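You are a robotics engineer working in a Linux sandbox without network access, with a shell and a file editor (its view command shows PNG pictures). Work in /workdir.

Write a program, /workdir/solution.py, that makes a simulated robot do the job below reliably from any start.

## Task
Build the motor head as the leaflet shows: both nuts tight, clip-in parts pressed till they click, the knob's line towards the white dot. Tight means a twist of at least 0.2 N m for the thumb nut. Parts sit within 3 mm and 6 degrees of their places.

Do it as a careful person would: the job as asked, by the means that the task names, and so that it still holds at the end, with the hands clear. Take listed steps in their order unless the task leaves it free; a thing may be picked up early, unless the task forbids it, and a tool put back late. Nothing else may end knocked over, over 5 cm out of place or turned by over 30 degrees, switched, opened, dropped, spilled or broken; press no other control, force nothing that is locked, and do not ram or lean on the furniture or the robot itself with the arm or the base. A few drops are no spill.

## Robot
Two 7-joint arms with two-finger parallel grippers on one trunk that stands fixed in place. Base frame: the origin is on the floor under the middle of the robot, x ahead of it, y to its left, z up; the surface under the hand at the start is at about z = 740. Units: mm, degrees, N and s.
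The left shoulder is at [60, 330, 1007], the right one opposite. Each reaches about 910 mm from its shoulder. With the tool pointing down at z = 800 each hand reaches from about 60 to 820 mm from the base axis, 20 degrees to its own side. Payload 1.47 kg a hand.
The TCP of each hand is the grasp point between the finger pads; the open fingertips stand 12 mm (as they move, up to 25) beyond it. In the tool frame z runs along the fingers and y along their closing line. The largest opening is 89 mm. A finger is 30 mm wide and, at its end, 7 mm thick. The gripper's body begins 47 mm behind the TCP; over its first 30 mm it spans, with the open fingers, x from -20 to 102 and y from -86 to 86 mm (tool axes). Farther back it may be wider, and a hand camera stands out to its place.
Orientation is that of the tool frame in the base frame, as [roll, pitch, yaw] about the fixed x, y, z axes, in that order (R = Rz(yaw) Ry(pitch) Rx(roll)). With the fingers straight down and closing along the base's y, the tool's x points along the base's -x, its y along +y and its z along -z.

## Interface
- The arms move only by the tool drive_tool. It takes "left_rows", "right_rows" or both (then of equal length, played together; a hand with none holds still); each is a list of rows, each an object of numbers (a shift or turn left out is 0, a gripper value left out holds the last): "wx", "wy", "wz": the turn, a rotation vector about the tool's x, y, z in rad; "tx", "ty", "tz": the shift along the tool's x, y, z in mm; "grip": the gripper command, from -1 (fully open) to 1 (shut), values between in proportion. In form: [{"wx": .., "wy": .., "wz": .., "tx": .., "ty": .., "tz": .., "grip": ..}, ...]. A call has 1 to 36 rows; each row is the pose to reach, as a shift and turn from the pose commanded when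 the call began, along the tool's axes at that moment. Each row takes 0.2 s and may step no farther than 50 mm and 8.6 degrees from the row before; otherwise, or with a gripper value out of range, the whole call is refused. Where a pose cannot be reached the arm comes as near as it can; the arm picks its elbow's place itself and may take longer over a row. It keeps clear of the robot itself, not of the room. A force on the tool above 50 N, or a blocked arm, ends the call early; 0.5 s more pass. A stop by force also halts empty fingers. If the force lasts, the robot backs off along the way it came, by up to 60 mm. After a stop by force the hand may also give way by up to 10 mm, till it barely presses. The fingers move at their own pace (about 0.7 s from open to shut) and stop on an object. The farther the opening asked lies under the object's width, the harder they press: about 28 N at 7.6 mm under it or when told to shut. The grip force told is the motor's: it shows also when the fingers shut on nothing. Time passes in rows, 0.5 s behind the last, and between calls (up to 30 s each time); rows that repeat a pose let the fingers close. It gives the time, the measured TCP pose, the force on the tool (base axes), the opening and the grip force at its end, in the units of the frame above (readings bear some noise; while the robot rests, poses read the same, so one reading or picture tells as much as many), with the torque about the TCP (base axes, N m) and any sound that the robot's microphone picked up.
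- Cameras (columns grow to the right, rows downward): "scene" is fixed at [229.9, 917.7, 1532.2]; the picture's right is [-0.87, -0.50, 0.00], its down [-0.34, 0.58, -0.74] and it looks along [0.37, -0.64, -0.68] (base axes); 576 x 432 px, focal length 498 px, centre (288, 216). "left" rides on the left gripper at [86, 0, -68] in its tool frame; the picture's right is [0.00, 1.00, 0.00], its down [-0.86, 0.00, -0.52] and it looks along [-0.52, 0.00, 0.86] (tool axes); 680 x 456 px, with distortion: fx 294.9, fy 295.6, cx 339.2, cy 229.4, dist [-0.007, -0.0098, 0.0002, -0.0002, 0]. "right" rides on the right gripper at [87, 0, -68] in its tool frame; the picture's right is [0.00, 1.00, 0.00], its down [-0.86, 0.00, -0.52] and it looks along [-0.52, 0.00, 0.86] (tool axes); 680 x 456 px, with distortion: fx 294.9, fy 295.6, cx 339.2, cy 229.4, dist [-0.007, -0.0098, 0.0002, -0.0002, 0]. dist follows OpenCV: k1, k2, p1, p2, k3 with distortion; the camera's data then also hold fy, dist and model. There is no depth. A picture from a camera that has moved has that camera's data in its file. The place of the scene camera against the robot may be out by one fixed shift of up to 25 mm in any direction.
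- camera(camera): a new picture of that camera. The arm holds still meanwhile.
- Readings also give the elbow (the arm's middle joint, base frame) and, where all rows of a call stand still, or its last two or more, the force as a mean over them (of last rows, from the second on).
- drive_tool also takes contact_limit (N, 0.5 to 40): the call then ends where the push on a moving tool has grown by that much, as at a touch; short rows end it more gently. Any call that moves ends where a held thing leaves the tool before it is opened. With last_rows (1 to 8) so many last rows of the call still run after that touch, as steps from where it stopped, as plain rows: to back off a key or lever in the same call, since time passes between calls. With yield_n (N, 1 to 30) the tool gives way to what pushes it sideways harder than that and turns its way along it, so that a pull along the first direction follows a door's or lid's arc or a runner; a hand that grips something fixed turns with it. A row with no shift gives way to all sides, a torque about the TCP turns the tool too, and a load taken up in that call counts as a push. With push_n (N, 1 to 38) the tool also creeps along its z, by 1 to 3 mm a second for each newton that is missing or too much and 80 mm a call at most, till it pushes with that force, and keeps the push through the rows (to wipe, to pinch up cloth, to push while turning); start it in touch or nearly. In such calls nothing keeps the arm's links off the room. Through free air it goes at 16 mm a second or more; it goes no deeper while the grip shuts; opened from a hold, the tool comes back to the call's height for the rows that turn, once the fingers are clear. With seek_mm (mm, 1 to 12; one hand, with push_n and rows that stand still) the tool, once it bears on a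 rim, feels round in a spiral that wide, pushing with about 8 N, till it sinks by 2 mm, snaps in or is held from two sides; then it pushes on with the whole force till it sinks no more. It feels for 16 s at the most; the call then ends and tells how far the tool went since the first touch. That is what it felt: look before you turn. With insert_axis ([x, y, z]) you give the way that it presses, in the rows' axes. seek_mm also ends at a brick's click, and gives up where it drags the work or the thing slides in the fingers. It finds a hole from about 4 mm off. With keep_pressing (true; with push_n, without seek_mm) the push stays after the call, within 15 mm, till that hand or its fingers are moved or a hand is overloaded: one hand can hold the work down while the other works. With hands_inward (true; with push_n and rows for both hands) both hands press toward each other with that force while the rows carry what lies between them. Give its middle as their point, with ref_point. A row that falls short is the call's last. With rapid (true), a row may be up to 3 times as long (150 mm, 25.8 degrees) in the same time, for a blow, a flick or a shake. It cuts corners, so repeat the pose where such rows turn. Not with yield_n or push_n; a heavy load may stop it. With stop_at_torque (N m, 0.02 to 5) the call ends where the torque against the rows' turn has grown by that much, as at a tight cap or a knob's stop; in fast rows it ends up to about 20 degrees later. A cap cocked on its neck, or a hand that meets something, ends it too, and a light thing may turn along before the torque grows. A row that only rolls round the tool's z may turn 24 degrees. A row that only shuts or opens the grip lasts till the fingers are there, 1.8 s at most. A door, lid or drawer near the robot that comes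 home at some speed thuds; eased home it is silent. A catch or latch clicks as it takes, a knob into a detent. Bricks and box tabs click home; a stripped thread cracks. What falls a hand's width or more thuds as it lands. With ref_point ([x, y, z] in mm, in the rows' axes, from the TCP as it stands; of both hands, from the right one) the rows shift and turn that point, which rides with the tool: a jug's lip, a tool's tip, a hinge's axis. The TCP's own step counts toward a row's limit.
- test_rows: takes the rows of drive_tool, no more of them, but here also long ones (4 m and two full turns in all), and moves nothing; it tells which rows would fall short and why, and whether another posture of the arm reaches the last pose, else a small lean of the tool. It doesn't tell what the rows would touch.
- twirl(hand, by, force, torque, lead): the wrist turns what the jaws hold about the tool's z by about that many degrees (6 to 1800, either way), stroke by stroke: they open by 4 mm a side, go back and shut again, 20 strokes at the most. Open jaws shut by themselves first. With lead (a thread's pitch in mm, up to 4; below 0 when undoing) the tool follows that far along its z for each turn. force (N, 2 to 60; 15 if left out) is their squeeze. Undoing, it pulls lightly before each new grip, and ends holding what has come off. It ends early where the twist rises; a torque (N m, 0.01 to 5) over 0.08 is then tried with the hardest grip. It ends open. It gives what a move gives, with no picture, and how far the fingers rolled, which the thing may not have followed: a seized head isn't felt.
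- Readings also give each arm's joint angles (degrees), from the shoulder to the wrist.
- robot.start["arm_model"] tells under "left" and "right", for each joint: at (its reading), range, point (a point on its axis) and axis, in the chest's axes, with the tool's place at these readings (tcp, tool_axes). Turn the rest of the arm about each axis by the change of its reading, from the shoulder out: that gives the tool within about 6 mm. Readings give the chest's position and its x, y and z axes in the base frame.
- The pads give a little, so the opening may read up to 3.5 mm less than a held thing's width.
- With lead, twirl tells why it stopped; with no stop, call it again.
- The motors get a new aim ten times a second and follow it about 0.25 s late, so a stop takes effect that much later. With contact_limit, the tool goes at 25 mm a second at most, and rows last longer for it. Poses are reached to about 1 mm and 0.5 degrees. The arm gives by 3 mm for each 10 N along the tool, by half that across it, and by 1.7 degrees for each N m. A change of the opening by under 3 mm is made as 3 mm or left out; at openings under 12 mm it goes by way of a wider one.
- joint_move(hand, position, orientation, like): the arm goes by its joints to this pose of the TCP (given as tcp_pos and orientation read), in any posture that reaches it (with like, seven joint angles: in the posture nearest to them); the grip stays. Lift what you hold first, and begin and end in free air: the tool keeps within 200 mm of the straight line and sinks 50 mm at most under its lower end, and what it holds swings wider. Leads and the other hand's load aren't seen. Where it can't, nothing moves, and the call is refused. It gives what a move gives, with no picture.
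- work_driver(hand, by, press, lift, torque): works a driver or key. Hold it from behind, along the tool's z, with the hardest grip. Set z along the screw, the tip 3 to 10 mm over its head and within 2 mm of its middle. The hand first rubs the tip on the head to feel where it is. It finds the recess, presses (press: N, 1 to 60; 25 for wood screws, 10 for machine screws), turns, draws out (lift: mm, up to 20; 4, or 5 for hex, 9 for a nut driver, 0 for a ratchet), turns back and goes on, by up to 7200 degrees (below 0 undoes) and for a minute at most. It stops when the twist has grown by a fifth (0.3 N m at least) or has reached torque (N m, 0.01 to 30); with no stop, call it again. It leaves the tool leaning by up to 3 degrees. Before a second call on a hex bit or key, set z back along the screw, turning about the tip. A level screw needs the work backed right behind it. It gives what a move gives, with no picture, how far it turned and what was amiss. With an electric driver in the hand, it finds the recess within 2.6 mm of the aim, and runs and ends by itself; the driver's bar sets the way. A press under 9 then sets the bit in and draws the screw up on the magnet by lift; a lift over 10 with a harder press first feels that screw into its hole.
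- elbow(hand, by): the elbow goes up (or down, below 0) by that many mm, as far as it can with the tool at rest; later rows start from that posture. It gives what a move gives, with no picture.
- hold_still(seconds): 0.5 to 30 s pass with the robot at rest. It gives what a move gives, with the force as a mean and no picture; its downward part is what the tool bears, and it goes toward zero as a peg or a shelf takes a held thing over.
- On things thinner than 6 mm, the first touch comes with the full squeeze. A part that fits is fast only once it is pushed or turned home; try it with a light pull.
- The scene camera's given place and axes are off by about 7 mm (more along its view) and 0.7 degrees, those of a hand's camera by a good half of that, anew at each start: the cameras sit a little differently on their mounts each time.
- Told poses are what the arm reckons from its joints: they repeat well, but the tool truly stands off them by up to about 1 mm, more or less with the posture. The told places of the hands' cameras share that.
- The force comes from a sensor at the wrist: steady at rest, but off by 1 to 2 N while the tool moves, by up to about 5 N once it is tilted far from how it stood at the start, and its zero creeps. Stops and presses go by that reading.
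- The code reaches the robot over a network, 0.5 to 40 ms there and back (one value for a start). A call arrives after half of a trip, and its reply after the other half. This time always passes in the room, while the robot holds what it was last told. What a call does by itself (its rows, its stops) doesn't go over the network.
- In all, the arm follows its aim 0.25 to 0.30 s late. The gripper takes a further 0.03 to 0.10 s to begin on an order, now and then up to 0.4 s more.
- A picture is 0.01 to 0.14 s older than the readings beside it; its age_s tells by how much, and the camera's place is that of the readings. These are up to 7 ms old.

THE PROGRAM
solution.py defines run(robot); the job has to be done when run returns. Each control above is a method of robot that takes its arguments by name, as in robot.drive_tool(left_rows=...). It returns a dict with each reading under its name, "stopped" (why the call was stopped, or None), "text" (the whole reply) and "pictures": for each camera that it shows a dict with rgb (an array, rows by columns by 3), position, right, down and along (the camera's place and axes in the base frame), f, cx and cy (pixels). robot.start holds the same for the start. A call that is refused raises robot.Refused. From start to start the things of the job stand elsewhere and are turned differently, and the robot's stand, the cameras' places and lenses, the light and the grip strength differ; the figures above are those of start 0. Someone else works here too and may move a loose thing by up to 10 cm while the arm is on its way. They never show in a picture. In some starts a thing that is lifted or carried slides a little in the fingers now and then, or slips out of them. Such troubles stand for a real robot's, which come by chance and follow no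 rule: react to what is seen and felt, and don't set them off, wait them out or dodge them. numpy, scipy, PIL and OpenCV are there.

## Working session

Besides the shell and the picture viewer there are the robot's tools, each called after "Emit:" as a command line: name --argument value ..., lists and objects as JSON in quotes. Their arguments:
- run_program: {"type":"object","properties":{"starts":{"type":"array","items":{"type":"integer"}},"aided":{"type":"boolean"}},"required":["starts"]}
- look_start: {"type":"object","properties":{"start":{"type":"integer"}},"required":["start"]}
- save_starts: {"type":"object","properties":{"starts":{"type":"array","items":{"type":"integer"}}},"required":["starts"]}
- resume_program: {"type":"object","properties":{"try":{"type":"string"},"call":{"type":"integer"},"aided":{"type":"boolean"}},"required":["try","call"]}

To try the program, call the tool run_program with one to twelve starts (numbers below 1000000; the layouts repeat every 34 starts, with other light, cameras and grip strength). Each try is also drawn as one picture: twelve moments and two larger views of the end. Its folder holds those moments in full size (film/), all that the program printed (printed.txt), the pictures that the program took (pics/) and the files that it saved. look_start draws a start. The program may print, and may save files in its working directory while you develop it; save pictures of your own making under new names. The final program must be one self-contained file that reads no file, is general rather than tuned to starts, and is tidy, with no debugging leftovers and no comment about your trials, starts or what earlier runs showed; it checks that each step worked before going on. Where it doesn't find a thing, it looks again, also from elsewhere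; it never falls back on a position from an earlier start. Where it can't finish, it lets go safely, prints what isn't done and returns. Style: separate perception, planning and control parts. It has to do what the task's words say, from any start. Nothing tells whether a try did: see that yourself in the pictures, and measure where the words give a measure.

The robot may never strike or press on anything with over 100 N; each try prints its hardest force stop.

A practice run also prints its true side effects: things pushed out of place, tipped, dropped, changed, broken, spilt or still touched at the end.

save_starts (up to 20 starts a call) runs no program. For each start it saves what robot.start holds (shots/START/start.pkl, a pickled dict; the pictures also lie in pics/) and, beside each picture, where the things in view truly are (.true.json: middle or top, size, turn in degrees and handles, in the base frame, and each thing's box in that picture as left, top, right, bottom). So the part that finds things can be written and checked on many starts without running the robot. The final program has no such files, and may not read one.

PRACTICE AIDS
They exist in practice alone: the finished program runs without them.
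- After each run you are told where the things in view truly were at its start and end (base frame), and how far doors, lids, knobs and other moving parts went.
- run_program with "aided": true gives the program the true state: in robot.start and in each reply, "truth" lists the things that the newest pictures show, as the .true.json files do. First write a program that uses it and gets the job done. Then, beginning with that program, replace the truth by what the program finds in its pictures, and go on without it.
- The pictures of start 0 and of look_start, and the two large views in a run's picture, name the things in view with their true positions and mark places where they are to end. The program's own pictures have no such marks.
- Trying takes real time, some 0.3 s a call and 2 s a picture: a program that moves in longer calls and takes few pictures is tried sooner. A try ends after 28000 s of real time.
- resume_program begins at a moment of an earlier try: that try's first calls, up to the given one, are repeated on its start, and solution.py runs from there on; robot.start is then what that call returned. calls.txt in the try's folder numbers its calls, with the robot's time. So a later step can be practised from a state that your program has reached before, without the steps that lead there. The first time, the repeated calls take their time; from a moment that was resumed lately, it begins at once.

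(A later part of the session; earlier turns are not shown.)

```bash
cd /workdir && cat src/60_job.py; cat devtail.py; cat t_plan.py
```

```text
# ======================================================================================
# The job
# ======================================================================================

# Where each camera stands for the first look round, where on the table it looks, and the bearing of the picture's top.
SURVEY = {
    "left": (((430, 120, 1060), (600, 180), -140), ((620, 0, 1120), (620, 60), -100), ((610, 180, 1130), (620, 180), 0),
             ((760, 430, 1110), (720, 430), 0), ((600, 680, 1110), (620, 620), 40), ((640, 400, 1120), (620, 330), 90),
             ((440, 500, 1100), (540, 500), 120)),
    "right": (((430, -200, 1060), (600, -150), 130), ((640, -20, 1120), (620, -60), 90), ((600, -100, 1130), (600, -60), 0),
              ((760, -230, 1110), (760, -230), 0), ((620, -400, 1110), (640, -330), -70),
              ((440, -330, 1100), (540, -300), -110)),
}

ATTEMPTS = 7       # at each step
MOVES = 5          # of a part in one attempt
FEELS = 22         # for its place
SEATED = 1.8       # how far above its seat a part may be felt
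NUT_TORQUE = 0.35  # N m


class Job:
    """Works through the leaflet."""

    def __init__(self, robot):
        self.world, readings = World(), dict(robot.start)
        self.arms = {hand: Arm(robot, hand, readings, self.world) for hand in HANDS}
        self.arm, self.origin = self.arms["left"], None

    def use(self, hand):
        """Gives an arm the table to itself, and parks the other; with no hand, both."""
        for other in self.arms.values():
            if other.hand != hand and distance(other.tool, parking_pose(other.hand)) > 20:
                other.rise()
                other.travel(parking_pose(other.hand))
        self.arm = self.arms.get(hand, self.arm)
        return self.arm

    # ---- Looking ----

    def look_round(self):
        views = []
        for hand, stations in SURVEY.items():
            arm = self.use(hand)
            arm.grip(OPEN)
            for eye, target, bearing in stations:
                arm.travel(looking_pose(eye, (*target, TABLE_TOP), bearing))
                views.append(arm.look())
        return views

    def look_about(self, place, first_side=0):
        """Pictures of a place on the table from three sides."""
        point = np.array([*place[:2], TABLE_TOP])
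        arm, views = self.use("left" if point[1] > 0 else "right"), []
        arm.grip(OPEN)
        for side in first_side + np.arange(0, 360, 120):
            tool = viewpoint(arm.hand, point, side, arm.relief(), arm.joints)
            if tool is not None:
                arm.travel(tool)
                views.append(arm.look())
        return views

    def watch(self, thing):
        """Takes a picture, and brings a thing's pose up to date by it."""
        view = self.arm.look()
        for other in self.world.gone(view):
            self.world.things.remove(other)
            raise Setback(f"the {other.kind.name} isn't where it was")
        if thing is not None and not self.world.track(thing, [view]):
            raise Setback(f"the {thing.kind.name} isn't where it was")
        return view

    def check_hold(self, view):
        """Notes how the part lies in the fingers, if a picture shows it to have shifted."""
        arm = self.arm
        found, kind = self.world.seen_in_hand(arm.part, view), arm.part.kind
        change = np.linalg.norm(moved(found.thing.pose, kind.shape.hull) - moved(arm.part.pose, kind.shape.hull), axis=1)
        if found.support > 0.55 and (change.mean() > 2.5 or kind in (COVER, MOTOR, GASKET)):
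            trace("slid", kind.name, change.mean())
            arm.part.pose, arm.part_in_hand = found.thing.pose, inverse(arm.tool) @ found.thing.pose

    # ---- Handling ----

    def pick(self, part, transfer):
        arm, planned = self.use(transfer.hand), part.pose
        grasp = inverse(planned) @ transfer.take
        arm.grip(OPEN)
        way = arm.hover(transfer.take)
        self.watch(part)
        tool = part.pose @ grasp
        height = max(40, hand_lift(Relief(self.world.things), tool[:3, :3], tool[:3, 3], (OPEN,), ROOMY) + 10)
        if distance(tool, transfer.take) < 8 and angle_between(tool, transfer.take) < 8:
            arm.move(*[rung for rung in way if rung[2, 3] > tool[2, 3] + height + 20], shift(z=height) @ tool)
            self.watch(part)
            tool = part.pose @ grasp
        if distance(tool, transfer.take) >= 8 or angle_between(tool, transfer.take) >= 8:
            raise Setback(f"the {part.kind.name} has moved")
        arm.grip(transfer.grasps.openings[1])
        arm.settle(shift(z=height) @ tool)
        if arm.feel(shift(z=3) @ tool, 5, step=5) or arm.feel(tool, 5) and distance(arm.tool, tool) > 2:
            raise Setback(f"the hand met something on its way to the {part.kind.name}")
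        arm.take(part, transfer.grasps.grip)
        self.origin = (part.pose, transfer.grasps)
        arm.move(shift(z=20) @ arm.aim, step=7)
        arm.rise()
        self.check_hold(arm.look())

    def release(self, grasps):
        arm = self.arm
        arm.let_go(grasps.openings[1])
        arm.move(shift(z=25) @ arm.aim, step=6)

    def put_down(self, place, grasps):
        arm = self.arm
        way = arm.hover(place @ inverse(arm.part_in_hand))
        self.check_hold(arm.look())
        tool = place @ inverse(arm.part_in_hand)
        arm.move(*[rung for rung in way if rung[2, 3] > tool[2, 3] + 40], shift(z=20) @ tool, step=25)
        arm.feel(shift(z=5) @ tool, 3, step=4) or arm.feel(shift(z=-6) @ tool, 3)
        self.release(grasps)
        arm.rise()

    def insert(self, base, seat, grasps):
        """Brings the held part over its seat, feels for the way in and lowers it; gives how high it still stands."""
        arm, kind = self.arm, self.arm.part.kind
        followed = None if kind is COVER else base
        way = arm.hover(base.pose @ seat @ inverse(arm.part_in_hand))
        self.check_hold(self.watch(followed))
        tool = base.pose @ seat @ inverse(arm.part_in_hand)
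        near = shift(z=kind.entry + 25) @ tool
        arm.move(*[rung for rung in way if rung[2, 3] > near[2, 3] + 20], near, step=20)
        self.check_hold(self.watch(followed))
        tool = base.pose @ seat @ inverse(arm.part_in_hand)
        gap = max(hand_lift(arm.relief(), tool[:3, :3], tool[:3, 3], grasps.openings, TIGHT) + 1.2, 0)
        if gap > kind.entry - 3:
            raise Setback(f"the {kind.name} lies badly in the fingers")
        bottom, misses = gap or -3, []
        arm.settle(shift(z=kind.entry + 9) @ tool)
        for _ in range(FEELS):
            aim = shift(*next_offset(misses)) @ tool
            if misses:
                arm.move(shift(z=3) @ arm.aim, shift(z=misses[-1][1] + 3) @ aim, step=3)
            arm.feel(shift(z=bottom) @ aim, 4)
            offset = arm.tool[:3, 3] - tool[:3, 3]
            trace("peck", kind.name, aim, tool, offset, gap)
            if offset[2] < max(kind.entry - 3.5, gap + 0.5):
                break
            misses.append(((offset + aim[:3, 3] - tool[:3, 3]) * (0.5, 0.5, 0), offset[2]))
        else:
            raise Setback(f"the {kind.name} didn't go into its place")
        if offset[2] > gap + 1:
            arm.feel(shift(z=bottom - 3) @ aim, 12)
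        trace("lowered", kind.name, arm.tool[2, 3] - tool[2, 3])
        return arm.tool[2, 3] - tool[2, 3]

    def tighten(self):
        arm = self.arm
        arm.part = None
        for _ in range(5):
            reply = arm.call("twirl", hand=arm.hand, by=1440, force=20, torque=NUT_TORQUE, lead=1.0)
            arm.aim = arm.tool
            if "torque asked" in reply["text"]:
                return
        raise Setback("the thumb nut didn't come tight")

    def press_home(self, part, seat, clicks):
        """Feels with the fingertips how high a part stands, and presses it till it is down and a clip has clicked."""
        arm, kind = self.arm, part.kind
        point = moved(seat, (*kind.push_point, kind.shape.high[2]))
        arm.rise()
        tool = pressing_pose(arm.hand, point, kind.push_opening, Relief(self.world.others(part)), arm.joints)
        if tool is None:
            raise Setback(f"the {kind.name} can't be reached to press it")
        arm.grip(kind.push_opening)
        way, near = arm.hover(tool), shift(z=kind.entry + 6) @ tool
        arm.move(*[rung for rung in way if rung[2, 3] > near[2, 3] + 20], near, step=25)
        arm.settle(near)

        def height():
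            return arm.tool[2, 3] - tool[2, 3]

        def done():
            return arm.clicks > clicks if kind.clips else height() < 0.5
        for last in (False, False, True):
            touched = arm.feel(shift(z=-6) @ tool, 3)
            trace("felt", kind.name, height(), arm.clicks - clicks)
            if not touched or height() > kind.entry - 1.5:
                break
            if height() < SEATED and (done() or not kind.clips):
                return
            if not last:
                arm.press(kind.push, done)
        trace("NOT-SEATED", kind.name, height())
        if kind in (RELAY,) and height() < SEATED:
            return
        part.pose = shift(z=max(height(), 0)) @ part.pose
        raise Setback(f"the {kind.name} isn't seated")

    # ---- The steps ----

    def fit(self, kind, base_kind, seat):
        """One attempt at a step."""
        world = self.world
        for _ in range(MOVES):
            parts = [part for part in world.loose() if part.kind is kind]
            if not parts or not world.of(base_kind):
                raise Setback(f"the {(base_kind if parts else kind).name} wasn't found")
            base = world.of(base_kind)[0]
            part, transfer = choose_transfer(world, parts, base.pose @ seat)
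            trace("transfer", part, transfer)
            if transfer is None:
                raise Setback(f"no way was found to move the {kind.name}")
            place = transfer.put @ inverse(transfer.take) @ part.pose
            if transfer.goal.entry:
                break
            self.pick(part, transfer)
            self.put_down(place, transfer.grasps)
        else:
            raise Setback(f"the {kind.name} didn't come to lie as planned")
        turned_seat = inverse(base.pose) @ place
        self.pick(part, transfer)
        clicks = self.arm.clicks
        height = self.insert(base, turned_seat, transfer.grasps)
        if kind is NUT:
            self.tighten()
        self.release(transfer.grasps)
        part.pose = base.pose @ turned_seat
        if kind.push:
            self.press_home(part, base.pose @ seat, clicks)
            self.arm.move(shift(z=20) @ self.arm.aim, step=7)
        world.seats[part] = turned_seat
        self.arm.rise()
        trace("after", part, self, base.pose @ seat)

    def recover(self, attempt):
        """Empties the hands, and finds out anew where things are."""
        place = self.arm.tool[:3, 3]
        self.arm.move(shift(z=15) @ self.arm.tool, step=5)
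        self.arm.rise()
        if self.arm.part:
            place = self.origin[0][:3, 3]
            self.put_down(*self.origin)
        views = self.look_about(place, 50 * attempt)
        self.world.review(views)
        if self.world.missing():
            self.world.review(views + self.look_round())

    def accomplish(self, step):
        for attempt in range(ATTEMPTS):
            try:
                if attempt:
                    self.recover(attempt)
                self.fit(*step)
                return True
            except Setback as setback:
                print(f"{step[0].name}: {setback}")
                trace("SETBACK", setback, self)
        return False

    def build(self, first=0):
        if not first:
            self.world.survey(self.look_round())
        for number, step in list(enumerate(STEPS))[first:]:
            trace("step", number, self)
            if not self.accomplish(step):
                print("Not done: " + ", ".join(kind.name for kind, _, _ in STEPS[number:]))
                break
        self.use(None)


def run(robot):
    Job(robot).build()


# ---------------- dev tail ----------------
import pickle, time, os, traceback
cv2.setNumThreads(1)
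np.set_printoptions(precision=2, suppress=True, linewidth=200)
_log = open('log.txt', 'a'); _n = {'calls': 0, 'img': 0, 't': 0}
KINDS = {k.name: k for k in list(globals().values()) if isinstance(k, Kind)}
def _w(*a): print(*a, file=_log, flush=True)
def _delta(a, b, frame=np.eye(4)):
    R = frame[:3, :3].T
    return 'd%s r%s' % (R @ (b.centre - a.centre), np.degrees(R @ rotation_vector(b.pose @ inverse(a.pose))))
def _img(v, things, tag):
    _n['img'] += 1; s = 1.5
    im = cv2.resize(v.image.astype(np.uint8)[..., ::-1], None, fx=s, fy=s, interpolation=cv2.INTER_CUBIC)
    for t in things:
        f = find_edges(v, t, 1)
        if f is not None:
            for p in (v.project(f[0])[0] + .5) * s - .5: cv2.circle(im, (int(p[0] * 8), int(p[1] * 8)), 5, (255, 255, 0), -1, cv2.LINE_AA, 3)
    name = 'i%03d_%s' % (_n['img'], tag.replace(' ', '_').replace("'", ''))
    cv2.imwrite(name + '.jpg', im, [1, 88]); return name
def _state(W):
    return dict(cams={h: (c.offset, c.pivot, c.table_tone) for h, c in W.cameras.items()}, table=W.table and (W.table.low, W.table.high),
                things=[(t.kind.name, t.pose, W.seats.get(t)) for t in W.things])
def _restore(W, d):
    for h, c in d['cams'].items(): W.cameras[h].offset, W.cameras[h].pivot, W.cameras[h].table_tone = c
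    W.table = Table(*d['table']); W.things = []
    for n, p, s in d['things']:
        W.things.append(Thing(KINDS[n], p))
        if s is not None: W.seats[W.things[-1]] = s
NAMES = {'head deck': DECK, 'motor gasket': GASKET, 'built motor': MOTOR, 'motor mount': MOUNT, 'exhaust filter': FILTER, 'head cover': COVER, 'air filter pad': PAD, 'silencer block': SILENCER, 'cord post': POST, 'speed board': BOARD, 'round capacitor': CAPACITOR, 'square relay': RELAY, 'thumb nut': NUT, 'red rocker': ROCKER, 'pilot lens': LAMP, 'speed knob': KNOB, 'air grille': CAP, 'clip-in handle': HANDLE}
def _truth(job, part):
    """logs (aided runs only) where the part and anything that differs from the model truly is"""
    if 'truth' not in job.arm.robot.start: return
    r = job.arm.robot.camera(camera='scene'); _n['calls'] += 1; W = job.world
    tr = r['truth']; tr = tr['things'] if isinstance(tr, dict) else tr
    deck = [x for x in tr if x['name'] == 'head deck']
    for x in tr:
        k = NAMES.get(x['name']); c = np.array(x.get('centre') or x.get('top'), float); ts = W.of(k) if k else []
        if not k: continue
        t = min(ts, key=lambda t: np.linalg.norm(t.centre - c), default=None)
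        if t is None or t is part or np.linalg.norm(t.centre - c) > 5:
            rel = turn(Z, -deck[0]['yaw'])[:3, :3] @ (c - deck[0]['centre']) + (0, 0, 78 - k.shape.centre[2]) if deck else c
            _w(' TRUE' if t is part else ' DIFF', k.name, c, 'in deck', rel.round(1), 'yaw %.0f tilt %.0f' % ((x['yaw'] - (deck[0]['yaw'] if deck else 0) + 180) % 360 - 180, x['tilt']), 'model off', t and (t.centre - c).round(1))
def trace(tag, *a):
    if tag == 'call':
        arm, control, args, r = a; _n['calls'] += 1; _n['t'] = r.get('time', _n['t'])
        if control == 'camera':
            p = dict(r['pictures'][arm.hand]); p['rgb'] = cv2.imencode('.png', p['rgb'])[1]
            pickle.dump(dict(pic=p, hand=arm.hand, tool=arm.tool, opening=arm.opening, world=_state(arm.world), held=arm.part and arm.world.things.index(arm.part)), open('c%04d.pkl' % _n['calls'], 'wb'))
            _w('  #%d camera' % _n['calls']); return
        rows = args.get(arm.hand + '_rows'); x = ''
        if rows: x = '%dr %s' % (len(rows), ' '.join('%s=%.2f' % kv for kv in rows[-1].items() if abs(kv[1]) > .004 or kv[0] == 'grip')) + ' ' + ' '.join('%s=%s' % kv for kv in args.items() if 'rows' not in kv[0])
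        if control == 'joint_move': x = 'dq%.0f' % np.abs(arm.joints - args['like']).max()
        extra = [l for l in r['text'].split('\n') if not re.match(r'(left|right)[_ ]|time|chest|truth', l) and 'as much as was asked' not in l and l.strip()]
        _w('  #%d %.0fs %s %s %s p%s F%s w%.1f %s %s' % (_n['calls'], _n['t'], arm.hand[0], control[:5], x, arm.tool[:3, 3], arm.reading('ft_force'), arm.reading('grip_width'), 'STOP' if r['stopped'] else '', ' | '.join(extra)[:300]))
    elif tag == 'track':
        t, f, views = a; _w(' track', t.kind.name, 'q%.1f s%.2f' % (f.quality, f.support), _delta(t, f.thing), _img(views[-1], [f.thing], t.kind.name))
    elif tag == 'hand':
        t, k, o, v = a; _w(' hand', t.kind.name, *['q%.1f s%.2f %s;' % (f.quality, f.support, _delta(t, f.thing, v.hand.pose)) for f in (k, o)], _img(v, [k.thing], 'hand'))
    elif tag == 'after':
        t, job, seat = a; _truth(job, t)
    elif tag == 'SETBACK':
        _w('SETBACK', str(a[0])[:200], 'call', _n['calls']); _truth(a[1], None)
    elif tag == 'peck':
        n, aim, tool, off, gap = a; R = turn(Z, 90 - heading(tool[:3, 1]))[:3, :3]
        _w(' peck', n, 'aim', (R @ (aim - tool)[:3, 3])[:2], 'at', R @ off, 'gap %.1f' % gap)
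    elif tag == 'find':
        f = a[1]
        if f is None or f.quality < 3.2 or f.support < .55: _w(' find', a[0], f and 'q%.1f s%.2f %s' % (f.quality, f.support, f.thing.centre))
    elif tag == 'transfer':
        t, tr = a; _w('TRANSFER', t.kind.name, t.centre, 'lean %.0f' % lean(t.pose), tr and '%s cost%.0f tilt %.0f>%.0f w%.0f gap%.1f %s' % (tr.hand, tr.cost, 180 - lean(tr.take), 180 - lean(tr.put), tr.grasps.grip.width, tr.gap, 'seat' if tr.goal.entry else 'table %s' % tr.goal.pose[:3, 3]))
    elif tag == 'step':
        _w('STEP', a[0], STEPS[a[0]][0].name, 'call', _n['calls'], 'sim %.0f cpu %.0f' % (_n['t'], time.process_time()))
        pickle.dump(dict(_state(a[1].world), calls=_n['calls']), open('step%02d.pkl' % a[0], 'wb'))
    else: _w(' ' + tag, *[round(float(x), 2) if isinstance(x, (float, np.floating)) else x for x in a])
RESUME = None
def run(robot):
    job = Job(robot)
    try:
        if RESUME:
            d = pickle.load(open('/workdir/%s/step%02d.pkl' % RESUME, 'rb')); _restore(job.world, d); _n['calls'] = d['calls']
            job.arms['left'].call('hold_still', seconds=0.5)
            job.build(RESUME[1])
        else: job.build()
    finally: _w('END sim %.0f cpu %.0f' % (_n['t'], time.process_time()))
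from dev import *
def show(tr,W):
    put=tr.place@inverse(tr.part.pose)@tr.take
    return '%s%d(%d>%d w%d%s)'%(tr.hand[0],tr.cost,180-lean(tr.take)+.5,180-lean(put)+.5,tr.grasps.grip.width,' RACK' if tr.base and tr.base.kind is RACK else '')
def simulate(st,only=None):
    W=load(st,False);out=[];deck=W.of(DECK)[0];t0=time.time()
    def aside(p,why):
        tr=plan_aside(W,p);out.append('%s %s %s'%(why,p.kind.name,show(tr,W) if tr else 'FAIL'))
        if tr: p.pose=tr.place
    way,hit=plan_drag(W,deck)
    for p in hit: aside(p,'CLEAR')
    if way is not None:
        q=posture_for('left',parking_pose('left'),relief_without(W))
        out.append('DRAG %s %s'%(way[:2].round(),'' if hooking_pose('left',deck,way,relief_without(W),q) is not None else 'FAIL'));W.place(deck,shift(*way)@deck.pose)
    for p in list(boxed_in(W,deck)): aside(p,'RESCUE')
    for kind,base,seat in STEPS:
        b=W.of(base)[0];parts=[t for t in W.loose() if t.kind is kind];s='';t=time.time();part=parts[0];n=0
        for k in range(7 if not only or kind.name in only else 0):
            tr=next_move(W,parts,b,seat);n+=1
            if tr is None: s+=' FAIL';n=9;break
            s+=' '+(tr.part.kind.name if tr.part.kind is not kind else '')+show(tr,W)
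            tr.part.pose=tr.place
            if tr.base is b: part=tr.part;break
        else: s+=' LOOP' if s else ''
        if n>2 or 'RACK' in s or time.time()-t>15 or (only and s) or (n and n<9 and tr.cost>22): out.append('%s%s %.0fs'%(kind.name.split()[-1],s,time.time()-t))
        part.pose=b.pose@seat;W.seats[part]=seat
        if kind.push and not only:
            rel=relief_without(W,part);q=posture_for('left',parking_pose('left'),rel)
            if all(pressing_pose(h,moved(part.pose,(*kind.push_point,kind.shape.high[2])),kind.push_opening,rel,q) is None for h in ('left',)): out.append('NOPRESS '+kind.name)
    print(st,'%.0fs'%(time.time()-t0),'; '.join(out),flush=True)
only=[a for a in sys.argv[1:] if not a.isdigit()]
for st in sys.argv[1:]:
    if st.isdigit(): simulate(int(st),only)
```

```bash
cd /workdir && sed -n 1,350p src/30_perception.py
```

```text
# ======================================================================================
# Perception
# ======================================================================================

COARSE = 2  # pixels of a picture to one of its backdrop, each way
FARTHEST = 980  # how far ahead of the robot things are looked for


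def likelihoods():
    """Log of the chance that a surface of each colour (rows) is labelled with each colour (columns)."""
    chances = np.full((PRINT + 1, ANY + 1), 0.01)
    for colour in (ORANGE, RED, YELLOW, GREEN, BLUE, NAVY):
        chances[colour, [colour, BLACK]] = 0.85, 0.03
    neutrals = [WHITE, GREY, SLATE, BLACK]
    chances[WHITE, neutrals] = 0.55, 0.3, 0.06, 0.01
    chances[GREY, [TABLE, ANY, *neutrals]] = 0.025, 0.035, 0.04, 0.5, 0.33, 0.04
    chances[SLATE, neutrals] = 0.01, 0.08, 0.62, 0.2
    chances[BLACK, neutrals] = 0.005, 0.02, 0.3, 0.6
    chances[TABLE, [TABLE, ANY, *neutrals]] = 0.88, 0.02, 0.01, 0.015, 0.02, 0.02
    chances[[ANY, PRINT]] = 0.025
    chances[ANY, [TABLE, ANY, *neutrals]] = 0.14, 0.1, 0.12, 0.16, 0.16, 0.16
    chances[PRINT, [TABLE, ANY, *neutrals]] = 0.02, 0.04, 0.42, 0.22, 0.09, 0.06
    chances[[BLUE, NAVY, NAVY, ORANGE], [NAVY, BLUE, BLACK, RED]] = 0.06, 0.06, 0.1, 0.03
    return np.log(chances).astype(np.float32)


LIKELIHOOD = likelihoods()


def hue_saturation_value(image):
    hue, saturation, value = cv2.split(cv2.cvtColor(image.astype(np.float32), cv2.COLOR_RGB2HSV))
    return (hue + 30) % 360 - 30, saturation, value


def label_colours(image, table_tone):
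    """Names the colour of each pixel, after balancing the picture by the table's known tone."""
    hue, saturation, value = hue_saturation_value(image * (140, 110, 90) / table_tone)
    labels = np.select([value > 215, value > 125, value > 60], [WHITE, GREY, SLATE], BLACK)
    tinted = (saturation > 0.22) & (value * saturation > 14)
    labels[tinted] = ANY
    for colour, low, high, least in ((TABLE, 12, 36, 0), (ORANGE, 13, 35, 0.58), (RED, -20, 13, 0.48),
                                     (YELLOW, 35, 72, 0.45), (GREEN, 80, 160, 0.3), (BLUE, 195, 225, 0.42),
                                     (NAVY, 225, 265, 0.3)):
        labels[tinted & (hue > low) & (hue <= high) & (saturation > least)] = colour
    labels[(labels == ORANGE) & (value < 75)] = TABLE
    return labels.astype(np.int8)


@dataclass(eq=False)
class Camera:
    """What has been learnt of a hand's camera: how it sits against its told place, and how the table looks in it."""
    offset: np.ndarray = field(default_factory=lambda: np.eye(4))
    pivot: np.ndarray = field(default_factory=lambda: np.zeros(3))
    table_tone: np.ndarray = field(default_factory=lambda: np.array([140.0, 110.0, 90.0]))


class View:
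    """One picture of a hand's camera, freed of distortion, with what is known to be in it."""

    def __init__(self, picture, camera, hand):
        self.camera, self.hand = camera, hand
        axes = np.stack([picture["right"], picture["down"], picture["along"]], 1)
        self.told = pose(Rotation.from_matrix(axes).as_matrix(), picture["position"])
        self.focal = np.array([picture["f"], picture.get("fy", picture["f"])], np.float32)
        self.middle = np.array([picture["cx"], picture["cy"]], np.float32) - 0.5
        lens = np.array([[self.focal[0], 0, self.middle[0]], [0, self.focal[1], self.middle[1]], [0, 0, 1]])
        self.size = np.array(picture["rgb"].shape[1::-1])
        maps = cv2.initUndistortRectifyMap(lens, np.asarray(picture.get("dist", np.zeros(5)), float), None, lens,
                                           tuple(self.size), cv2.CV_32FC1)
        straight = cv2.remap(picture["rgb"].astype(np.float32), *maps, cv2.INTER_CUBIC, borderMode=cv2.BORDER_REPLICATE)
        self.image = cv2.GaussianBlur(np.clip(straight, 0, 255), (0, 0), 0.6)
        small = cv2.resize(self.image, tuple(self.size // COARSE), interpolation=cv2.INTER_AREA)
        hue, saturation, value = hue_saturation_value(small)
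        brown = (hue > 15) & (hue < 42) & (saturation > 0.22) & (saturation < 0.58) & (value > 60)
        if brown.mean() > 0.06:
            camera.table_tone = np.median(small[brown], 0)
        self.colours = label_colours(small, camera.table_tone)
        self.stage([], None)

    @property
    def pose(self):
        return self.told @ self.camera.offset

    @property
    def eye(self):
        return self.pose[:3, 3]

    def project(self, points):
        """Pixels of points, and whether they are in the picture."""
        return self.pixels_of(moved(inverse(self.pose), points))

    def pixels_of(self, local):
        depth = np.maximum(local[..., 2], 1)
        u, v = (local[..., k] / depth * self.focal[k] + self.middle[k] for k in (0, 1))
        return np.stack([u, v], -1), (depth > 15) & (u > 3) & (v > 3) & (u < self.size[0] - 4) & (v < self.size[1] - 4)

    def rays(self, low, high):
        """The lines of sight through a window of the backdrop."""
        cells = np.stack(np.meshgrid(np.arange(low[0], high[0]), np.arange(low[1], high[1])), -1)
        flat = ((cells + 0.5) * COARSE - 0.5 - self.middle) / self.focal
        return unit(np.concatenate([flat, np.ones_like(flat[..., :1])], -1)) @ self.pose[:3, :3].T

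    def stage(self, things, table):
        """Makes the backdrop anew: the depth, the owner and the colour of what is known at each pixel."""
        shape = self.colours.shape
        self.depth, self.owner = np.full(shape, np.inf, np.float32), np.zeros(shape, np.int64)
        self.shown = np.full(shape, ANY, np.int8)
        if table is not None:
            rays = self.rays((0, 0), shape[::-1])
            ground = self.eye + rays * (TABLE_TOP - self.eye[2]) / np.minimum(rays[..., 2:], -1e-3)
            self.shown[table.inset(ground) > 0] = TABLE
        for thing in [self.hand, *things]:
            self.paint(thing)

    def paint(self, thing):
        """Adds a thing to the backdrop."""
        back, to_camera = inverse(thing.pose), inverse(self.pose) @ thing.pose
        eye = moved(back, self.eye)
        for solid in thing.kind.shape.solids:
            local = moved(to_camera, solid.hull_points())
            if local[:, 2].max() < 15 or (thing is self.hand and solid.clearance(eye) < 10):
                continue
            pixels = (local[:, :2] / np.maximum(local[:, 2:], 5) * self.focal + self.middle) / COARSE
            low, high = (np.clip(p, 0, self.size // COARSE).astype(int) for p in (pixels.min(0), pixels.max(0) + 1))
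            if (high <= low).any():
                continue
            rays = self.rays(low, high).reshape(-1, 3) @ back[:3, :3].T
            depth = solid.hit(eye, np.where(np.abs(rays) < 1e-9, 1e-9, rays)).reshape((high - low)[::-1])
            window = np.s_[low[1]:high[1], low[0]:high[0]]
            nearer = depth < self.depth[window]
            self.depth[window][nearer], self.owner[window][nearer] = depth[nearer], id(thing)
            self.shown[window][nearer] = solid.colour

    def cell(self, pixels):
        """Indices into the backdrop."""
        return tuple(np.clip((pixels[..., k] + 0.5) / COARSE, 0, int(self.size[k]) // COARSE - 1).astype(int) for k in (1, 0))

    def hidden(self, pixels, ranges, thing=None):
        """Whether something else stands before points at these pixels and distances."""
        cell = self.cell(pixels)
        return (self.depth[cell] < ranges - 2) & (self.owner[cell] != id(thing))

    def gain(self, colour, pixels):
        """How much better a colour explains pixels than the backdrop does."""
        cell = self.cell(pixels)
        return LIKELIHOOD[colour, self.colours[cell]] - LIKELIHOOD[self.shown[cell], self.colours[cell]]

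    def sample(self, pixels):
        pixels = pixels.astype(np.float32)
        return cv2.remap(self.image, pixels[..., 0], pixels[..., 1], cv2.INTER_LINEAR, borderMode=cv2.BORDER_REPLICATE)


@dataclass
class Table:
    """The table's top as a rectangle."""
    low: np.ndarray
    high: np.ndarray

    def inset(self, points):
        """How far points lie inside its edges, seen from above."""
        return np.minimum(points[..., :2] - self.low, self.high - points[..., :2]).min(-1)


def ground_grid(low, high, spacing, height):
    xs, ys = (np.arange(a, b + spacing / 2, spacing) for a, b in zip(low, high))
    return np.stack(np.broadcast_arrays(xs[:, None], ys[None], height), -1)


def find_table(views):
    """Finds the table's borders as long straight edges in its plane, on which the pictures agree."""
    grid = ground_grid((200, -800), (1300, 1200), 4, TABLE_TOP)
    steps = []
    for view in views:
        pixels, seen = view.project(grid)
        tones = np.where((seen & ~view.hidden(pixels, np.inf))[..., None], np.log(view.sample(pixels) + 10), np.nan)
        steps.append([np.abs(np.roll(tones, 1, axis) - np.roll(tones, -1, axis)).max(2) for axis in (0, 1)])
    steps = np.array(steps, np.float32)
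    borne_out = (steps > 0.05).sum(0) > 0.6 * np.isfinite(steps).sum(0)
    xs, ys = grid[:, 0, 0], grid[0, :, 1]
    across = borne_out[0][:, (ys > -350) & (ys < 750)].mean(1)
    front, back = (xs[side > max(0.35, 0.8 * side.max())] for side in (across * (xs < 500), across * (xs > 950)))
    along = ndimage.uniform_filter1d(borne_out[1][(xs > 450) & (xs < 900)].mean(0), 3)
    right = ys[(along + np.interp(ys + TABLE_WIDTH, ys, along, right=-1)).argmax()]
    return Table(np.array([front.max(initial=xs[0]) - 3, right]), np.array([back.min(initial=xs[-1]), right + TABLE_WIDTH]))


# ---- Fitting by edges ----

def find_edges(view, thing, reach):
    """Pairs the thing's edges with those of a picture, within about that many pixels.

    Gives the points, the pixels that each moves per mm of shift, how far off the picture's edge is, and a weight.
    """
    shape, eye = thing.kind.shape, view.eye
    if not view.project(moved(thing.pose, shape.hull))[1].any():
        return None
    local_eye = moved(inverse(thing.pose), eye)
    points, tangents, probes, _, outline = shape.contours(local_eye)
    points, tangents = moved(thing.pose, points), tangents @ thing.pose[:3, :3].T
    pixels, seen = view.project(points)
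    ranges = np.linalg.norm(points - eye, axis=1)
    for nudge in ((0, 0), (3, 0), (-3, 0), (0, 3), (0, -3)):
        seen &= ~view.hidden(pixels + nudge, ranges - 2 * any(nudge), thing)
    seen[seen] = ~np.isfinite(shape.hit(probes[seen], unit(local_eye - probes[seen])))
    if seen.sum() < 4:
        return None
    points, tangents, pixels, outline = points[seen], tangents[seen], pixels[seen], outline[seen]
    along = unit(view.project(points + 0.3 * tangents)[0] - pixels)
    across = np.stack([-along[:, 1], along[:, 0]], 1)
    gains = np.stack([dot(view.project(points + 0.1 * axis)[0] - pixels, across) / 0.1 for axis in (X, Y, Z)], 1)
    steps = np.arange(-np.ceil(2.5 * reach) - 1, np.ceil(2.5 * reach) + 1.1, 0.5)
    line = pixels[:, None] + steps[:, None] * across[:, None]
    profile = sum(view.sample(line + k * along[:, None]) for k in (-1.2, 0, 1.2)) / 3
    slope, steps = np.linalg.norm(profile[:, 2:] - profile[:, :-2], axis=2), steps[1:-1]
    peaks = (slope[:, 1:-1] >= slope[:, 2:]) & (slope[:, 1:-1] > slope[:, :-2])
    merit = np.sqrt(slope[:, 1:-1]) * peaks * np.exp(-0.5 * (steps[1:-1] / reach) ** 2)
    rows, best = np.arange(len(merit)), merit.argmax(1) + 1
    before, peak, after = (slope[rows, best + k] for k in (-1, 0, 1))
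    offsets = steps[best] + 0.25 * (before - after) / np.minimum(before - 2 * peak + after, -1e-6)
    weights = np.clip((peak - 3) / 15, 0, 1) * (merit.max(1) > 0) * np.where(outline, 1, 0.6)
    return points, gains, offsets, weights


FIXED = np.zeros((6, 6))
PLANAR = np.diag([10, 10, 0, 0, 0, 0.15])
FREE = np.diag([5, 5, 5, 0.08, 0.08, 0.15])
WIDE = (10, 7, 5, 3, 2, 1.5, 1, 1)


def fit_edges(things, views, freedom=PLANAR, reaches=(3, 2, 1.5, 1, 1), camera_freedom=FIXED):
    """Moves things, and cameras on their mounts, till the things' edges lie on those of the pictures.

    The columns of a freedom are the shifts and turns that may be made, each of its likely size.
    Gives for each thing how many points of its edges the pictures bear out, and how many they should show.
    """
    cameras = list(dict.fromkeys(view.camera for view in views))
    starts = {item: 6 * k for k, item in enumerate([*things, *cameras])}
    total = np.zeros(6 * len(starts))
    for reach in reaches:
        normal, pull, support = np.eye(len(total)), -total, {thing: np.zeros(2) for thing in things}
        for view, thing in itertools.product(views, things):
            found = find_edges(view, thing, reach)
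            if found is None:
                continue
            points, gains, offsets, weights = found
            support[thing] += ((np.abs(offsets) < 1.2) & (weights > 0.1)).sum(), len(offsets)
            axes, pivot = view.pose[:3, :3], moved(view.pose, view.camera.pivot)
            rows = np.c_[np.c_[gains, np.cross(points - thing.centre, gains)] @ freedom,
                         -np.c_[gains @ axes, np.cross(points - pivot, gains) @ axes] @ camera_freedom]
            index = np.r_[starts[thing] + np.arange(6), starts[view.camera] + np.arange(6)]
            weighted = rows * (weights / (1 + (offsets / (0.6 * reach)) ** 2) / reach ** 2)[:, None]
            normal[np.ix_(index, index)] += weighted.T @ rows
            pull[index] += weighted.T @ offsets
        step = np.linalg.solve(normal, pull)
        total = total + step
        for thing in things:
            thing.pose = twisted(thing.pose, freedom @ step[starts[thing]:][:6], thing.centre)
        for camera in cameras:
            camera.offset = camera.offset @ twisted(np.eye(4), camera_freedom @ step[starts[camera]:][:6], camera.pivot)
    return list(support.values())


def calibrate_by_fingers(views):
    """Finds how a camera sits from its own open fingertips, in several pictures of that camera."""
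    view = copy.copy(views[0])
    view.image, view.depth = np.mean([v.image for v in views], 0), np.full_like(view.depth, np.inf)
    tips, camera = Thing(fingertip_kind(), view.hand.pose), view.camera
    to_camera = inverse(view.told) @ tips.pose
    eye, shape = moved(inverse(to_camera), np.zeros(3)), tips.kind.shape
    points, _, probes, _, outline = shape.contours(eye)
    points = moved(to_camera, points[outline & ~np.isfinite(shape.hit(probes, unit(eye - probes)))])
    inside = moved(to_camera, shape.points[::12])
    shifts = np.array(list(itertools.product(np.arange(-14, 14.1), repeat=3)))[:, None]
    grey = np.log(view.image.mean(2) + 15)
    slope = cv2.GaussianBlur(np.hypot(*np.gradient(grey)), (0, 0), 1.5)

    def mean_at(layer, samples):
        pixels = np.clip(view.pixels_of(samples - shifts)[0].round().astype(int), 0, view.size - 1)
        return layer[pixels[..., 1], pixels[..., 0]].mean(1)
    best = shifts[(8 * mean_at(slope, points) - mean_at(grey, inside[::4])).argmax(), 0]
    camera.offset, camera.pivot = shift(*best), points.mean(0) - best
    fit_edges([tips], [view], FIXED, (3, 2, 1.5, 1, 1), np.diag([2, 2, 2, 0, 0, 0.008]))


# ---- Finding by colour ----

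@functools.lru_cache(maxsize=None)
def colour_samples(kind, count=160):
    """Points of a kind's surface, its rarer colours favoured: points, normals, colours and areas."""
    shape = kind.shape
    colours = np.array([solid.colour for solid in shape.solids])[shape.owner]
    chance = np.bincount(colours)[colours] ** -0.6 * (colours != MIRROR)
    marks = (np.arange(count) + np.arange(count) * 0.618 % 1) / count
    chosen = np.searchsorted(np.cumsum(chance) / chance.sum(), marks, "right")
    areas = shape.spacing ** 2 * chance.sum() / (count * chance[chosen])
    return shape.points[chosen].astype(np.float32), shape.normals[chosen].astype(np.float32), colours[chosen], areas


def colour_gain(kind, poses, views, count=160):
    """For each pose of a kind, how much better than the backdrop it explains the pictures, and how many pixels."""
    points, normals, colours, areas = colour_samples(kind, count)
    gains, covered = np.zeros(len(poses)), np.zeros(len(poses))
    for view in views:
        local = (inverse(view.pose) @ poses).astype(np.float32)
        centres = local[:, :3, :3] @ kind.shape.centre + local[:, :3, 3]
        rows = (np.abs(centres[:, :2]) < centres[:, 2:] * view.size / 2 / view.focal + 1.5 * kind.shape.radius).all(1)
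        if not rows.any():
            continue
        axes = local[rows, :3, :3].transpose(0, 2, 1)
        spots = points @ axes + local[rows, None, :3, 3]
        pixels, seen = view.pixels_of(spots)
        seen &= ~view.hidden(pixels, np.sqrt(dot(spots, spots)))
        facing = np.maximum(-dot(normals @ axes, spots), 0) / np.maximum(spots[..., 2], 15) ** 3
        weights = seen * areas * facing * view.focal.prod()
        gains[rows] += dot(weights, view.gain(colours, pixels))
        covered[rows] += weights.sum(1)
    return gains, covered


def colour_votes(kind, views, points):
    """How well the pictures agree that a kind's colour, yet unexplained, is at some points."""
    votes, weights = np.zeros(points.shape[:-1]), np.full(points.shape[:-1], 0.5)
    for view in views:
        pixels, seen = view.project(points)
        seen &= ~view.hidden(pixels, np.linalg.norm(points - view.eye, axis=-1))
        votes += seen * np.maximum(view.gain(kind.colour, pixels), -1.5)
        weights += seen
    return np.maximum(votes / weights, 0) ** 2


def likely_spots(kind, views, low, high, count):
    """The places on the table where a kind may well lie."""
    hull = moved(kind.resting(kind.rests[0]), kind.shape.hull)
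    size = np.sort(np.ptp(hull, axis=0)[:2]) @ (0.75, 0.25)
    spacing = max(size / 8, 3)
    grid = ground_grid(low, high, spacing, hull[:, 2].mean())
    mass = colour_votes(kind, views, grid)
    score, spots, reach = ndimage.gaussian_filter(mass, 0.3 * size / spacing), [], kind.shape.radius + 4
    least = max(0.03, 0.04 * score.max())
    while len(spots) < count and score.max() > least:
        peak = spot = grid[np.unravel_index(score.argmax(), score.shape)]
        for _ in range(3):
            near = np.linalg.norm(grid - spot, axis=2) < reach
            spot = np.average(grid[near], 0, mass[near] + 1e-9)
        score *= np.interp(np.linalg.norm(grid - peak, axis=2) / reach, (0.6, 0.7, 1.5, 2), (0, 0.3, 0.6, 1))
        if all(np.linalg.norm(spot - other) > 0.4 * reach for other in spots):
            spots.append(spot)
    return spots
```

```bash
cd /workdir && sed -n 351,700p src/30_perception.py
```

```text
def sliding(stride):
    """The moves of a thing that lies on the table."""
    return np.diag([stride, stride, 0, 0, 0, 0.2])[[0, 1, 5]]


def tumbling(stride):
    """The moves of a thing that may lie anyhow."""
    return np.diag([stride] * 3 + [0.25] * 3)


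def climb(kind, views, starts, moves):
    """The pose that best explains the colours, found from some poses on by ever smaller shifts and turns."""
    def nudged(poses, amounts):
        return twisted(poses, amounts @ moves, poses[..., :3, :3] @ kind.shape.centre + poses[..., :3, 3])
    poses, steps = np.array(starts), np.ones((len(starts), len(moves)))
    signs = np.vstack([np.zeros(len(moves)), np.eye(len(moves)), -np.eye(len(moves))])
    for kept, samples in [(len(poses), 120)] * 4 + [(10, 250)] * 3 + [(4, 600)] * 4 + [(1, 1500)] * 4:
        poses, steps = poses[:kept], steps[:kept]
        trials = nudged(poses[:, None], signs * steps[:, None]).reshape(-1, 4, 4)
        gains = colour_gain(kind, trials, views, samples)[0].reshape(-1, len(signs))
        rise = np.maximum(gains[:, 1:] - gains[:, :1], 0)
        move = (rise > 0.3 * rise.max(1, keepdims=True)) @ signs[1:]
        order = np.argsort(-gains.max(1))
        poses, steps = nudged(poses, move * steps)[order], (steps * np.where(move != 0, 0.9, 0.65))[order]
    return poses[0]


def face_pointer(thing, views):
    """Turns an upright thing about its axis till its y axis lies under the bright line on its top."""
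    angles = np.arange(0, 360, 2.0)
    spokes = np.stack([-np.sin(np.radians(angles)), np.cos(np.radians(angles)), 0 * angles], 1)
    points = moved(thing.pose, np.arange(4, 12.1, 2)[:, None, None] * spokes + thing.kind.shape.high[2] * Z)
    profile = np.zeros(len(angles))
    for view in views:
        pixels, seen = view.project(points)
        ranges = np.linalg.norm(points - view.eye, axis=2)
        if (seen & ~view.hidden(pixels, ranges, thing)).all():
            brightness = view.sample(pixels).mean((0, 2))
            profile += (brightness / np.median(brightness) - 1) * (200 / ranges.mean()) ** 2
    if profile.max() > 0:
        bright = np.maximum(profile - 0.5 * profile.max(), 0) * (spokes @ spokes[profile.argmax()] > 0.85)
        thing.pose = thing.pose @ turn(Z, heading(bright @ spokes) - 90)


@dataclass(eq=False)
class Finding:
    """A thing as the pictures suggest it, with the gain over the backdrop and the share of its edges seen."""
    thing: Thing
    gain: float
    pixels: float
    support: float
    edges: float

    @property
    def quality(self):
        unseen = self.thing.kind.shape.radius ** 2
        return (self.gain + 3 * self.support * self.pixels) / (self.pixels + 0.5 * unseen)

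    @property
    def weight(self):
        return self.gain * (1 + self.support)

    @property
    def credible(self):
        return self.quality > 2.5 and self.support > 0.45 or self.quality > 1.8 and self.support > 0.62

    @property
    def sure(self):
        return self.quality > 4 and self.support > 0.65


def judge(thing, views, rare=False, freedom=PLANAR, reaches=(4, 3, 2, 1.5, 1)):
    """Fits a supposed thing to the pictures' edges and tells how well it explains them."""
    borne_out, edges = fit_edges([thing], views, freedom, reaches)[0]
    if thing.kind is KNOB and lean(thing.pose) < 30:
        face_pointer(thing, views)
    gain, pixels = (value[0] for value in colour_gain(thing.kind, thing.pose[None], views, 1500))
    return Finding(thing, gain - (0.15 * abs(gain) if rare else 0), pixels, borne_out / (edges + 6), edges)


def best_turned(thing, views):
    """The thing turned where it is to the other heading that best explains the colours."""
    angles = np.arange(4, 357, 2) if lean(thing.pose) < 45 and thing.kind.shape.radius > 120 else [180]
    poses = np.array([twisted(thing.pose, np.r_[np.zeros(5), np.radians(a)], thing.centre) for a in angles])
    return Thing(thing.kind, poses[colour_gain(thing.kind, poses, views, 1500)[0].argmax()])


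def loosened(finding, views):
    """The finding, or a tilted one if that fits better: a part may lean on another, or over the table's edge."""
    kind, start = finding.thing.kind, finding.thing.pose
    if finding.support > 0.72 or kind.shape.radius > 100 or len(views) < 2:
        return finding
    leaning = twisted(start, np.vstack([np.zeros(6), tumbling(0)[3:], -tumbling(0)[3:]]), finding.thing.centre)
    tilted = judge(Thing(kind, climb(kind, views, leaning, tumbling(3))), views, freedom=FREE)
    on_top = moved(tilted.thing.pose, kind.shape.hull)[:, 2].min() < TABLE_TOP + 4
    return tilted if on_top and tilted.support > finding.support + 0.12 and tilted.gain > finding.gain else finding


def overlap(thing, others):
    """The share of a thing's surface that lies inside other things."""
    points = moved(thing.pose, colour_samples(thing.kind)[0])
    return float(np.mean(clearance(points, others) < -2))


def examine(kind, views, spot, rare):
    """The likeliest of the usual or the rare ways in which a kind may lie near a spot."""
    poses = []
    for rest in kind.rare_rests if rare else kind.rests:
        span = 360 if abs(rest[2, 2]) < 0.99 else 360 / (kind.order or 360)
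        headings = np.arange(0, span, 15 if kind.shape.radius > 100 else 30)
        starts = [shift(*spot[:2]) @ turn(Z, angle) @ kind.resting(rest) for angle in headings]
        poses.append(climb(kind, views, starts, sliding(0.22 * kind.shape.radius)))
    gains, findings = colour_gain(kind, np.array(poses).reshape(-1, 4, 4), views, 600)[0], []
    for way in np.flatnonzero(gains >= 0.6 * gains.max(initial=1)):
        findings.append(judge(Thing(kind, poses[way]), views, rare))
        if kind.order == 1 or lean(poses[way]) > 45 and not kind.reversible:
            findings.append(judge(best_turned(findings[-1].thing, views), views, rare))
    return findings


def search(kind, views, others, low, high, places=(), count=5):
    """Looks for a kind within a rectangle of the table and at given places; gives the best finding, if any."""
    findings = [judge(Thing(kind, place), views, freedom=0.01 * PLANAR, reaches=(1.5, 1)) for place in places
                if all(distance(other.pose, place) > 25 for other in others if other.kind is kind)]
    for rare, spot in itertools.product((False, True), likely_spots(kind, views, low, high, count)):
        if not any(f.sure and (rare or f.support > 0.8) for f in findings):
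            findings += [f for f in examine(kind, views, spot, rare) if overlap(f.thing, others) < 0.2]
    if not findings:
        return None
    best = max(findings, key=lambda f: f.quality)
    rivals = [f for f in findings if np.linalg.norm(f.thing.centre - best.thing.centre) < kind.shape.radius]
    return loosened(max(rivals, key=lambda f: f.weight), views)


def search_aloft(kind, views, others, low, high):
    """Looks for a kind that may lie anyhow on top of other things, within a rectangle; gives the best finding."""
    spacing = max(kind.shape.radius / 5, 4)
    grid = np.stack([ground_grid(low, high, spacing, z) for z in np.arange(TABLE_TOP, TABLE_TOP + 190, spacing)])
    score = ndimage.gaussian_filter(colour_votes(kind, views, grid) * (clearance(grid, others, 1) > 0), 1.2)
    turns, findings = [pose(r) @ shift(*-kind.shape.centre) for r in Rotation.create_group("I").as_matrix()], []
    for _ in range(3):
        spot = grid[np.unravel_index(score.argmax(), score.shape)]
        score *= np.linalg.norm(grid - spot, axis=-1) > kind.shape.radius
        rough = climb(kind, views, shift(*spot) @ np.array(turns), tumbling(0.25 * kind.shape.radius))
        middle = moved(rough, kind.shape.centre)
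        for starts in ([rough], shift(*middle) @ np.array(turns)):
            thing = Thing(kind, climb(kind, views, starts, tumbling(0.08 * kind.shape.radius)))
            findings.append(judge(thing, views, freedom=FREE))
    return max((f for f in findings if overlap(f.thing, others) < 0.25), key=lambda f: f.weight, default=None)


def apparent_area(thing, view):
    """About how many cells of a picture's backdrop a thing would fill if nothing hid it."""
    shape = thing.kind.shape
    area = np.prod(np.sort(shape.high - shape.low)[:2])
    return area * (view.focal[0] / COARSE / np.linalg.norm(thing.centre - view.eye)) ** 2


def outline_change(view, before, after):
    """How far the outline of a thing lies, on average, from that of another in a picture (mm)."""
    masks = []
    for thing in (before, after):
        view.stage([thing], None)
        masks.append(view.owner == id(thing))
    rim = masks[0] & ~ndimage.binary_erosion(masks[0])
    cell = COARSE * np.linalg.norm(before.centre - view.eye) / view.focal[0]
    return cell * (masks[0] ^ masks[1]).sum() / max(rim.sum(), 10)


class World:
    """What is known of the table and the things on it."""

    def __init__(self):
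        self.cameras = {"left": Camera(), "right": Camera()}
        self.table, self.things, self.seats = None, [], {}

    def of(self, kind):
        return [thing for thing in self.things if thing.kind is kind]

    def others(self, *left_out):
        return [thing for thing in self.things if thing not in left_out]

    def stage(self, views, *left_out):
        for view in views:
            view.stage(self.others(*left_out), self.table)

    def berths(self, kind, places):
        """Those of some places that take a kind: the thing that each belongs to, and the place in its frame."""
        return [(base, place) for taken, base_kind, place in places if taken is kind for base in self.of(base_kind)]

    def missing(self):
        wanted = LANDMARKS + SMALL_PARTS
        return [kind for k, kind in enumerate(wanted) if wanted[:k + 1].count(kind) > len(self.of(kind))]

    def add(self, thing, views):
        found = [thing] + ([Thing(LEAFLET_FOOT, thing.pose @ FOOT_UNDER_LEAFLET)] if thing.kind is LEAFLET else [])
        self.things += found
        for view, new in itertools.product(views, found):
            view.paint(new)

    def find(self, kinds, views, strict=True):
        """Looks for kinds all over the table and adds those that it finds."""
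        self.stage(views)
        low, high = self.table.low, np.minimum(self.table.high, (FARTHEST, np.inf))
        for kind in kinds:
            nests = [rack.pose @ place for rack, place in self.berths(kind, NESTS)]
            finding = search(kind, views, self.things, low, high, nests, 2 if kind.shape.radius > 100 else 5)
            trace("find", kind.name, finding)
            if finding and (finding.credible or not strict):
                self.add(finding.thing, views)

    def calibrate(self, views, reaches):
        self.stage(views)
        sharp = [thing for thing in self.things if thing.kind not in (LEAFLET, LEAFLET_FOOT, MOTOR)]
        fit_edges(sharp, views, PLANAR, reaches, np.diag([0.15, 0.15, 0.15, 0.008, 0.008, 0.008]))

    def survey(self, views):
        """Finds the table and all things, and how the cameras sit, from pictures of the whole table."""
        for camera in self.cameras.values():
            calibrate_by_fingers([view for view in views if view.camera is camera])
        self.stage(views)
        self.table = find_table(views)
        self.find(LANDMARKS, views, strict=False)
        self.calibrate(views, (4, 3, 2, 1.5, 1))
        leaflets, self.things = self.of(LEAFLET), []
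        self.stage(views)
        for leaflet in leaflets:
            starts = [shift(x, y) @ leaflet.pose for x, y in itertools.product((-12, 12), (-24, 0, 24))]
            fits = [judge(Thing(LEAFLET, start), views, reaches=WIDE) for start in starts]
            self.add(max(fits, key=lambda f: f.support).thing, views)
        self.find(self.missing(), views)
        self.calibrate(views, (1.5, 1))
        self.review(views)

    def loose(self):
        """The parts that are yet to be fitted."""
        return [thing for thing in self.things if thing.kind.grips and thing not in self.seats]

    def built(self):
        """The deck and what has been fitted to it."""
        return [*self.of(DECK), *self.seats]

    def base(self):
        """The thing by which the whole of what has been built is followed, as a list of one or none."""
        return [thing for thing in self.built() if thing.kind in (DECK, COVER)][-1:]

    def place(self, thing, new_pose):
        """Notes a thing's pose. The deck, and the cover on it, take along all that has been built."""
        change = new_pose @ inverse(thing.pose)
        for other in self.built() if thing in self.built() and thing.kind in (DECK, COVER) else [thing]:
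            other.pose = change @ other.pose

    def track(self, thing, views):
        """Fits a thing to fresh pictures near its known place; False if they show that it isn't there."""
        self.stage(views, thing)
        kind = thing.kind
        usual = np.diag([3, 3, 0, 0, 0, 2 / kind.shape.radius if thing in self.loose() else 0.002])
        best = judge(Thing(kind, thing.pose), views, freedom=usual, reaches=(5, 3, 2, 1.5, 1, 1))
        if best.edges < 20:
            return True
        if best.support < 0.7:
            starts = thing.pose, climb(kind, views, [thing.pose], sliding(5))
            other = max((judge(Thing(kind, start), views, reaches=WIDE) for start in starts), key=lambda f: f.support)
            best = other if other.support > best.support + 0.08 else best
        trace("track", thing, best, views)
        if best.support + 0.05 * np.clip(best.quality, 0, 4) < 0.62:
            return False
        self.place(thing, best.thing.pose)
        return True

    def gone(self, view):
        """The things in whose places a picture shows the bare table."""
        self.stage([view])
        bare, gone = view.colours == TABLE, []
        for thing in self.base() + self.loose():
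            core = ndimage.binary_erosion((view.owner == id(thing)) & (view.shown < TABLE), iterations=2)
            trace("gone", thing, core.sum(), bare[core].sum())
            if bare[core].sum() > max(0.35 * core.sum(), 8):
                gone.append(thing)
        return gone

    def showing(self, thing, views):
        """The pictures that should show a good part of a thing."""
        self.stage(views, *(self.seats if thing.kind is DECK else ()))
        return [view for view in views if (view.owner == id(thing)).sum() > 0.25 * apparent_area(thing, view)]

    def review(self, views):
        """Checks all things against fresh pictures, and looks in them for those that have gone."""
        for base in self.base():
            seen, known = self.showing(base, views), base.pose
            if len(seen) > 1 and not self.track(base, seen):
                self.stage(seen, *self.built())
                starts = [shift(x, y) @ known for x, y in itertools.product(range(-80, 81, 40), repeat=2)]
                self.place(base, climb(base.kind, seen, starts, sliding(15)))
                if not self.track(base, seen):
                    self.place(base, known)
        for thing in self.loose():
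            seen = self.showing(thing, views)
            if len(seen) > 1 and not self.track(thing, seen):
                self.things.remove(thing)
        self.find(self.missing(), views)

    def refind(self, kind, views, spot):
        """Looks for a missing kind about a spot: on the table, in or over its seats, and on top of other things."""
        self.stage(views)
        low, high = spot[:2] - 170, spot[:2] + 170
        places = [base.pose @ shift(z=height) @ place for base, place in self.berths(kind, NESTS + STEPS)
                  for height in np.arange(0, kind.entry, 2)]
        best = search(kind, views, self.things, low, high, places)
        if best is None or not best.sure:
            aloft = search_aloft(kind, views, self.things, low, high)
            best = aloft if best is None or aloft and aloft.weight > 1.1 * best.weight else best
        trace("refind", kind.name, best, views)
        if best and best.credible:
            self.add(best.thing, views)

    def seen_in_hand(self, part, view):
        """The part as a picture shows it between the fingers, where it can only slide and turn in the pads' plane."""
        self.stage([view], part)
        kind, closing = part.kind, view.hand.pose[:3, 1]
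        across = unit(np.cross(closing, part.centre - view.eye))
        axes = np.kron(np.eye(2), np.stack([across, closing, np.cross(across, closing)], 1))
        freedom = axes @ np.diag([2, 0.4, 2 * (kind.shape.radius > 60), 0.004, 0.05, 0.004])
        if kind.order == 1 and kind.grips[0].headings > 1:
            freedom[3:, 5] = 0.05 * part.pose[:3, 2]
        moves = (axes * (2, 0, 0, 0, 0.2, 0)).T[[0, 4]]
        slid = climb(kind, [view], twisted(part.pose, np.array([(0, 0), (0, 1), (0, -1)]) @ moves, part.centre), moves)
        kept = judge(Thing(kind, part.pose), [view], freedom=freedom)
        other = max((judge(Thing(kind, start), [view], freedom=1.5 * freedom, reaches=WIDE)
                     for start in (part.pose, slid)), key=lambda f: f.support)
        trace("hand", part, kept, other, view)
        return other if other.support > kept.support + 0.15 and other.gain > kept.gain else kept
```

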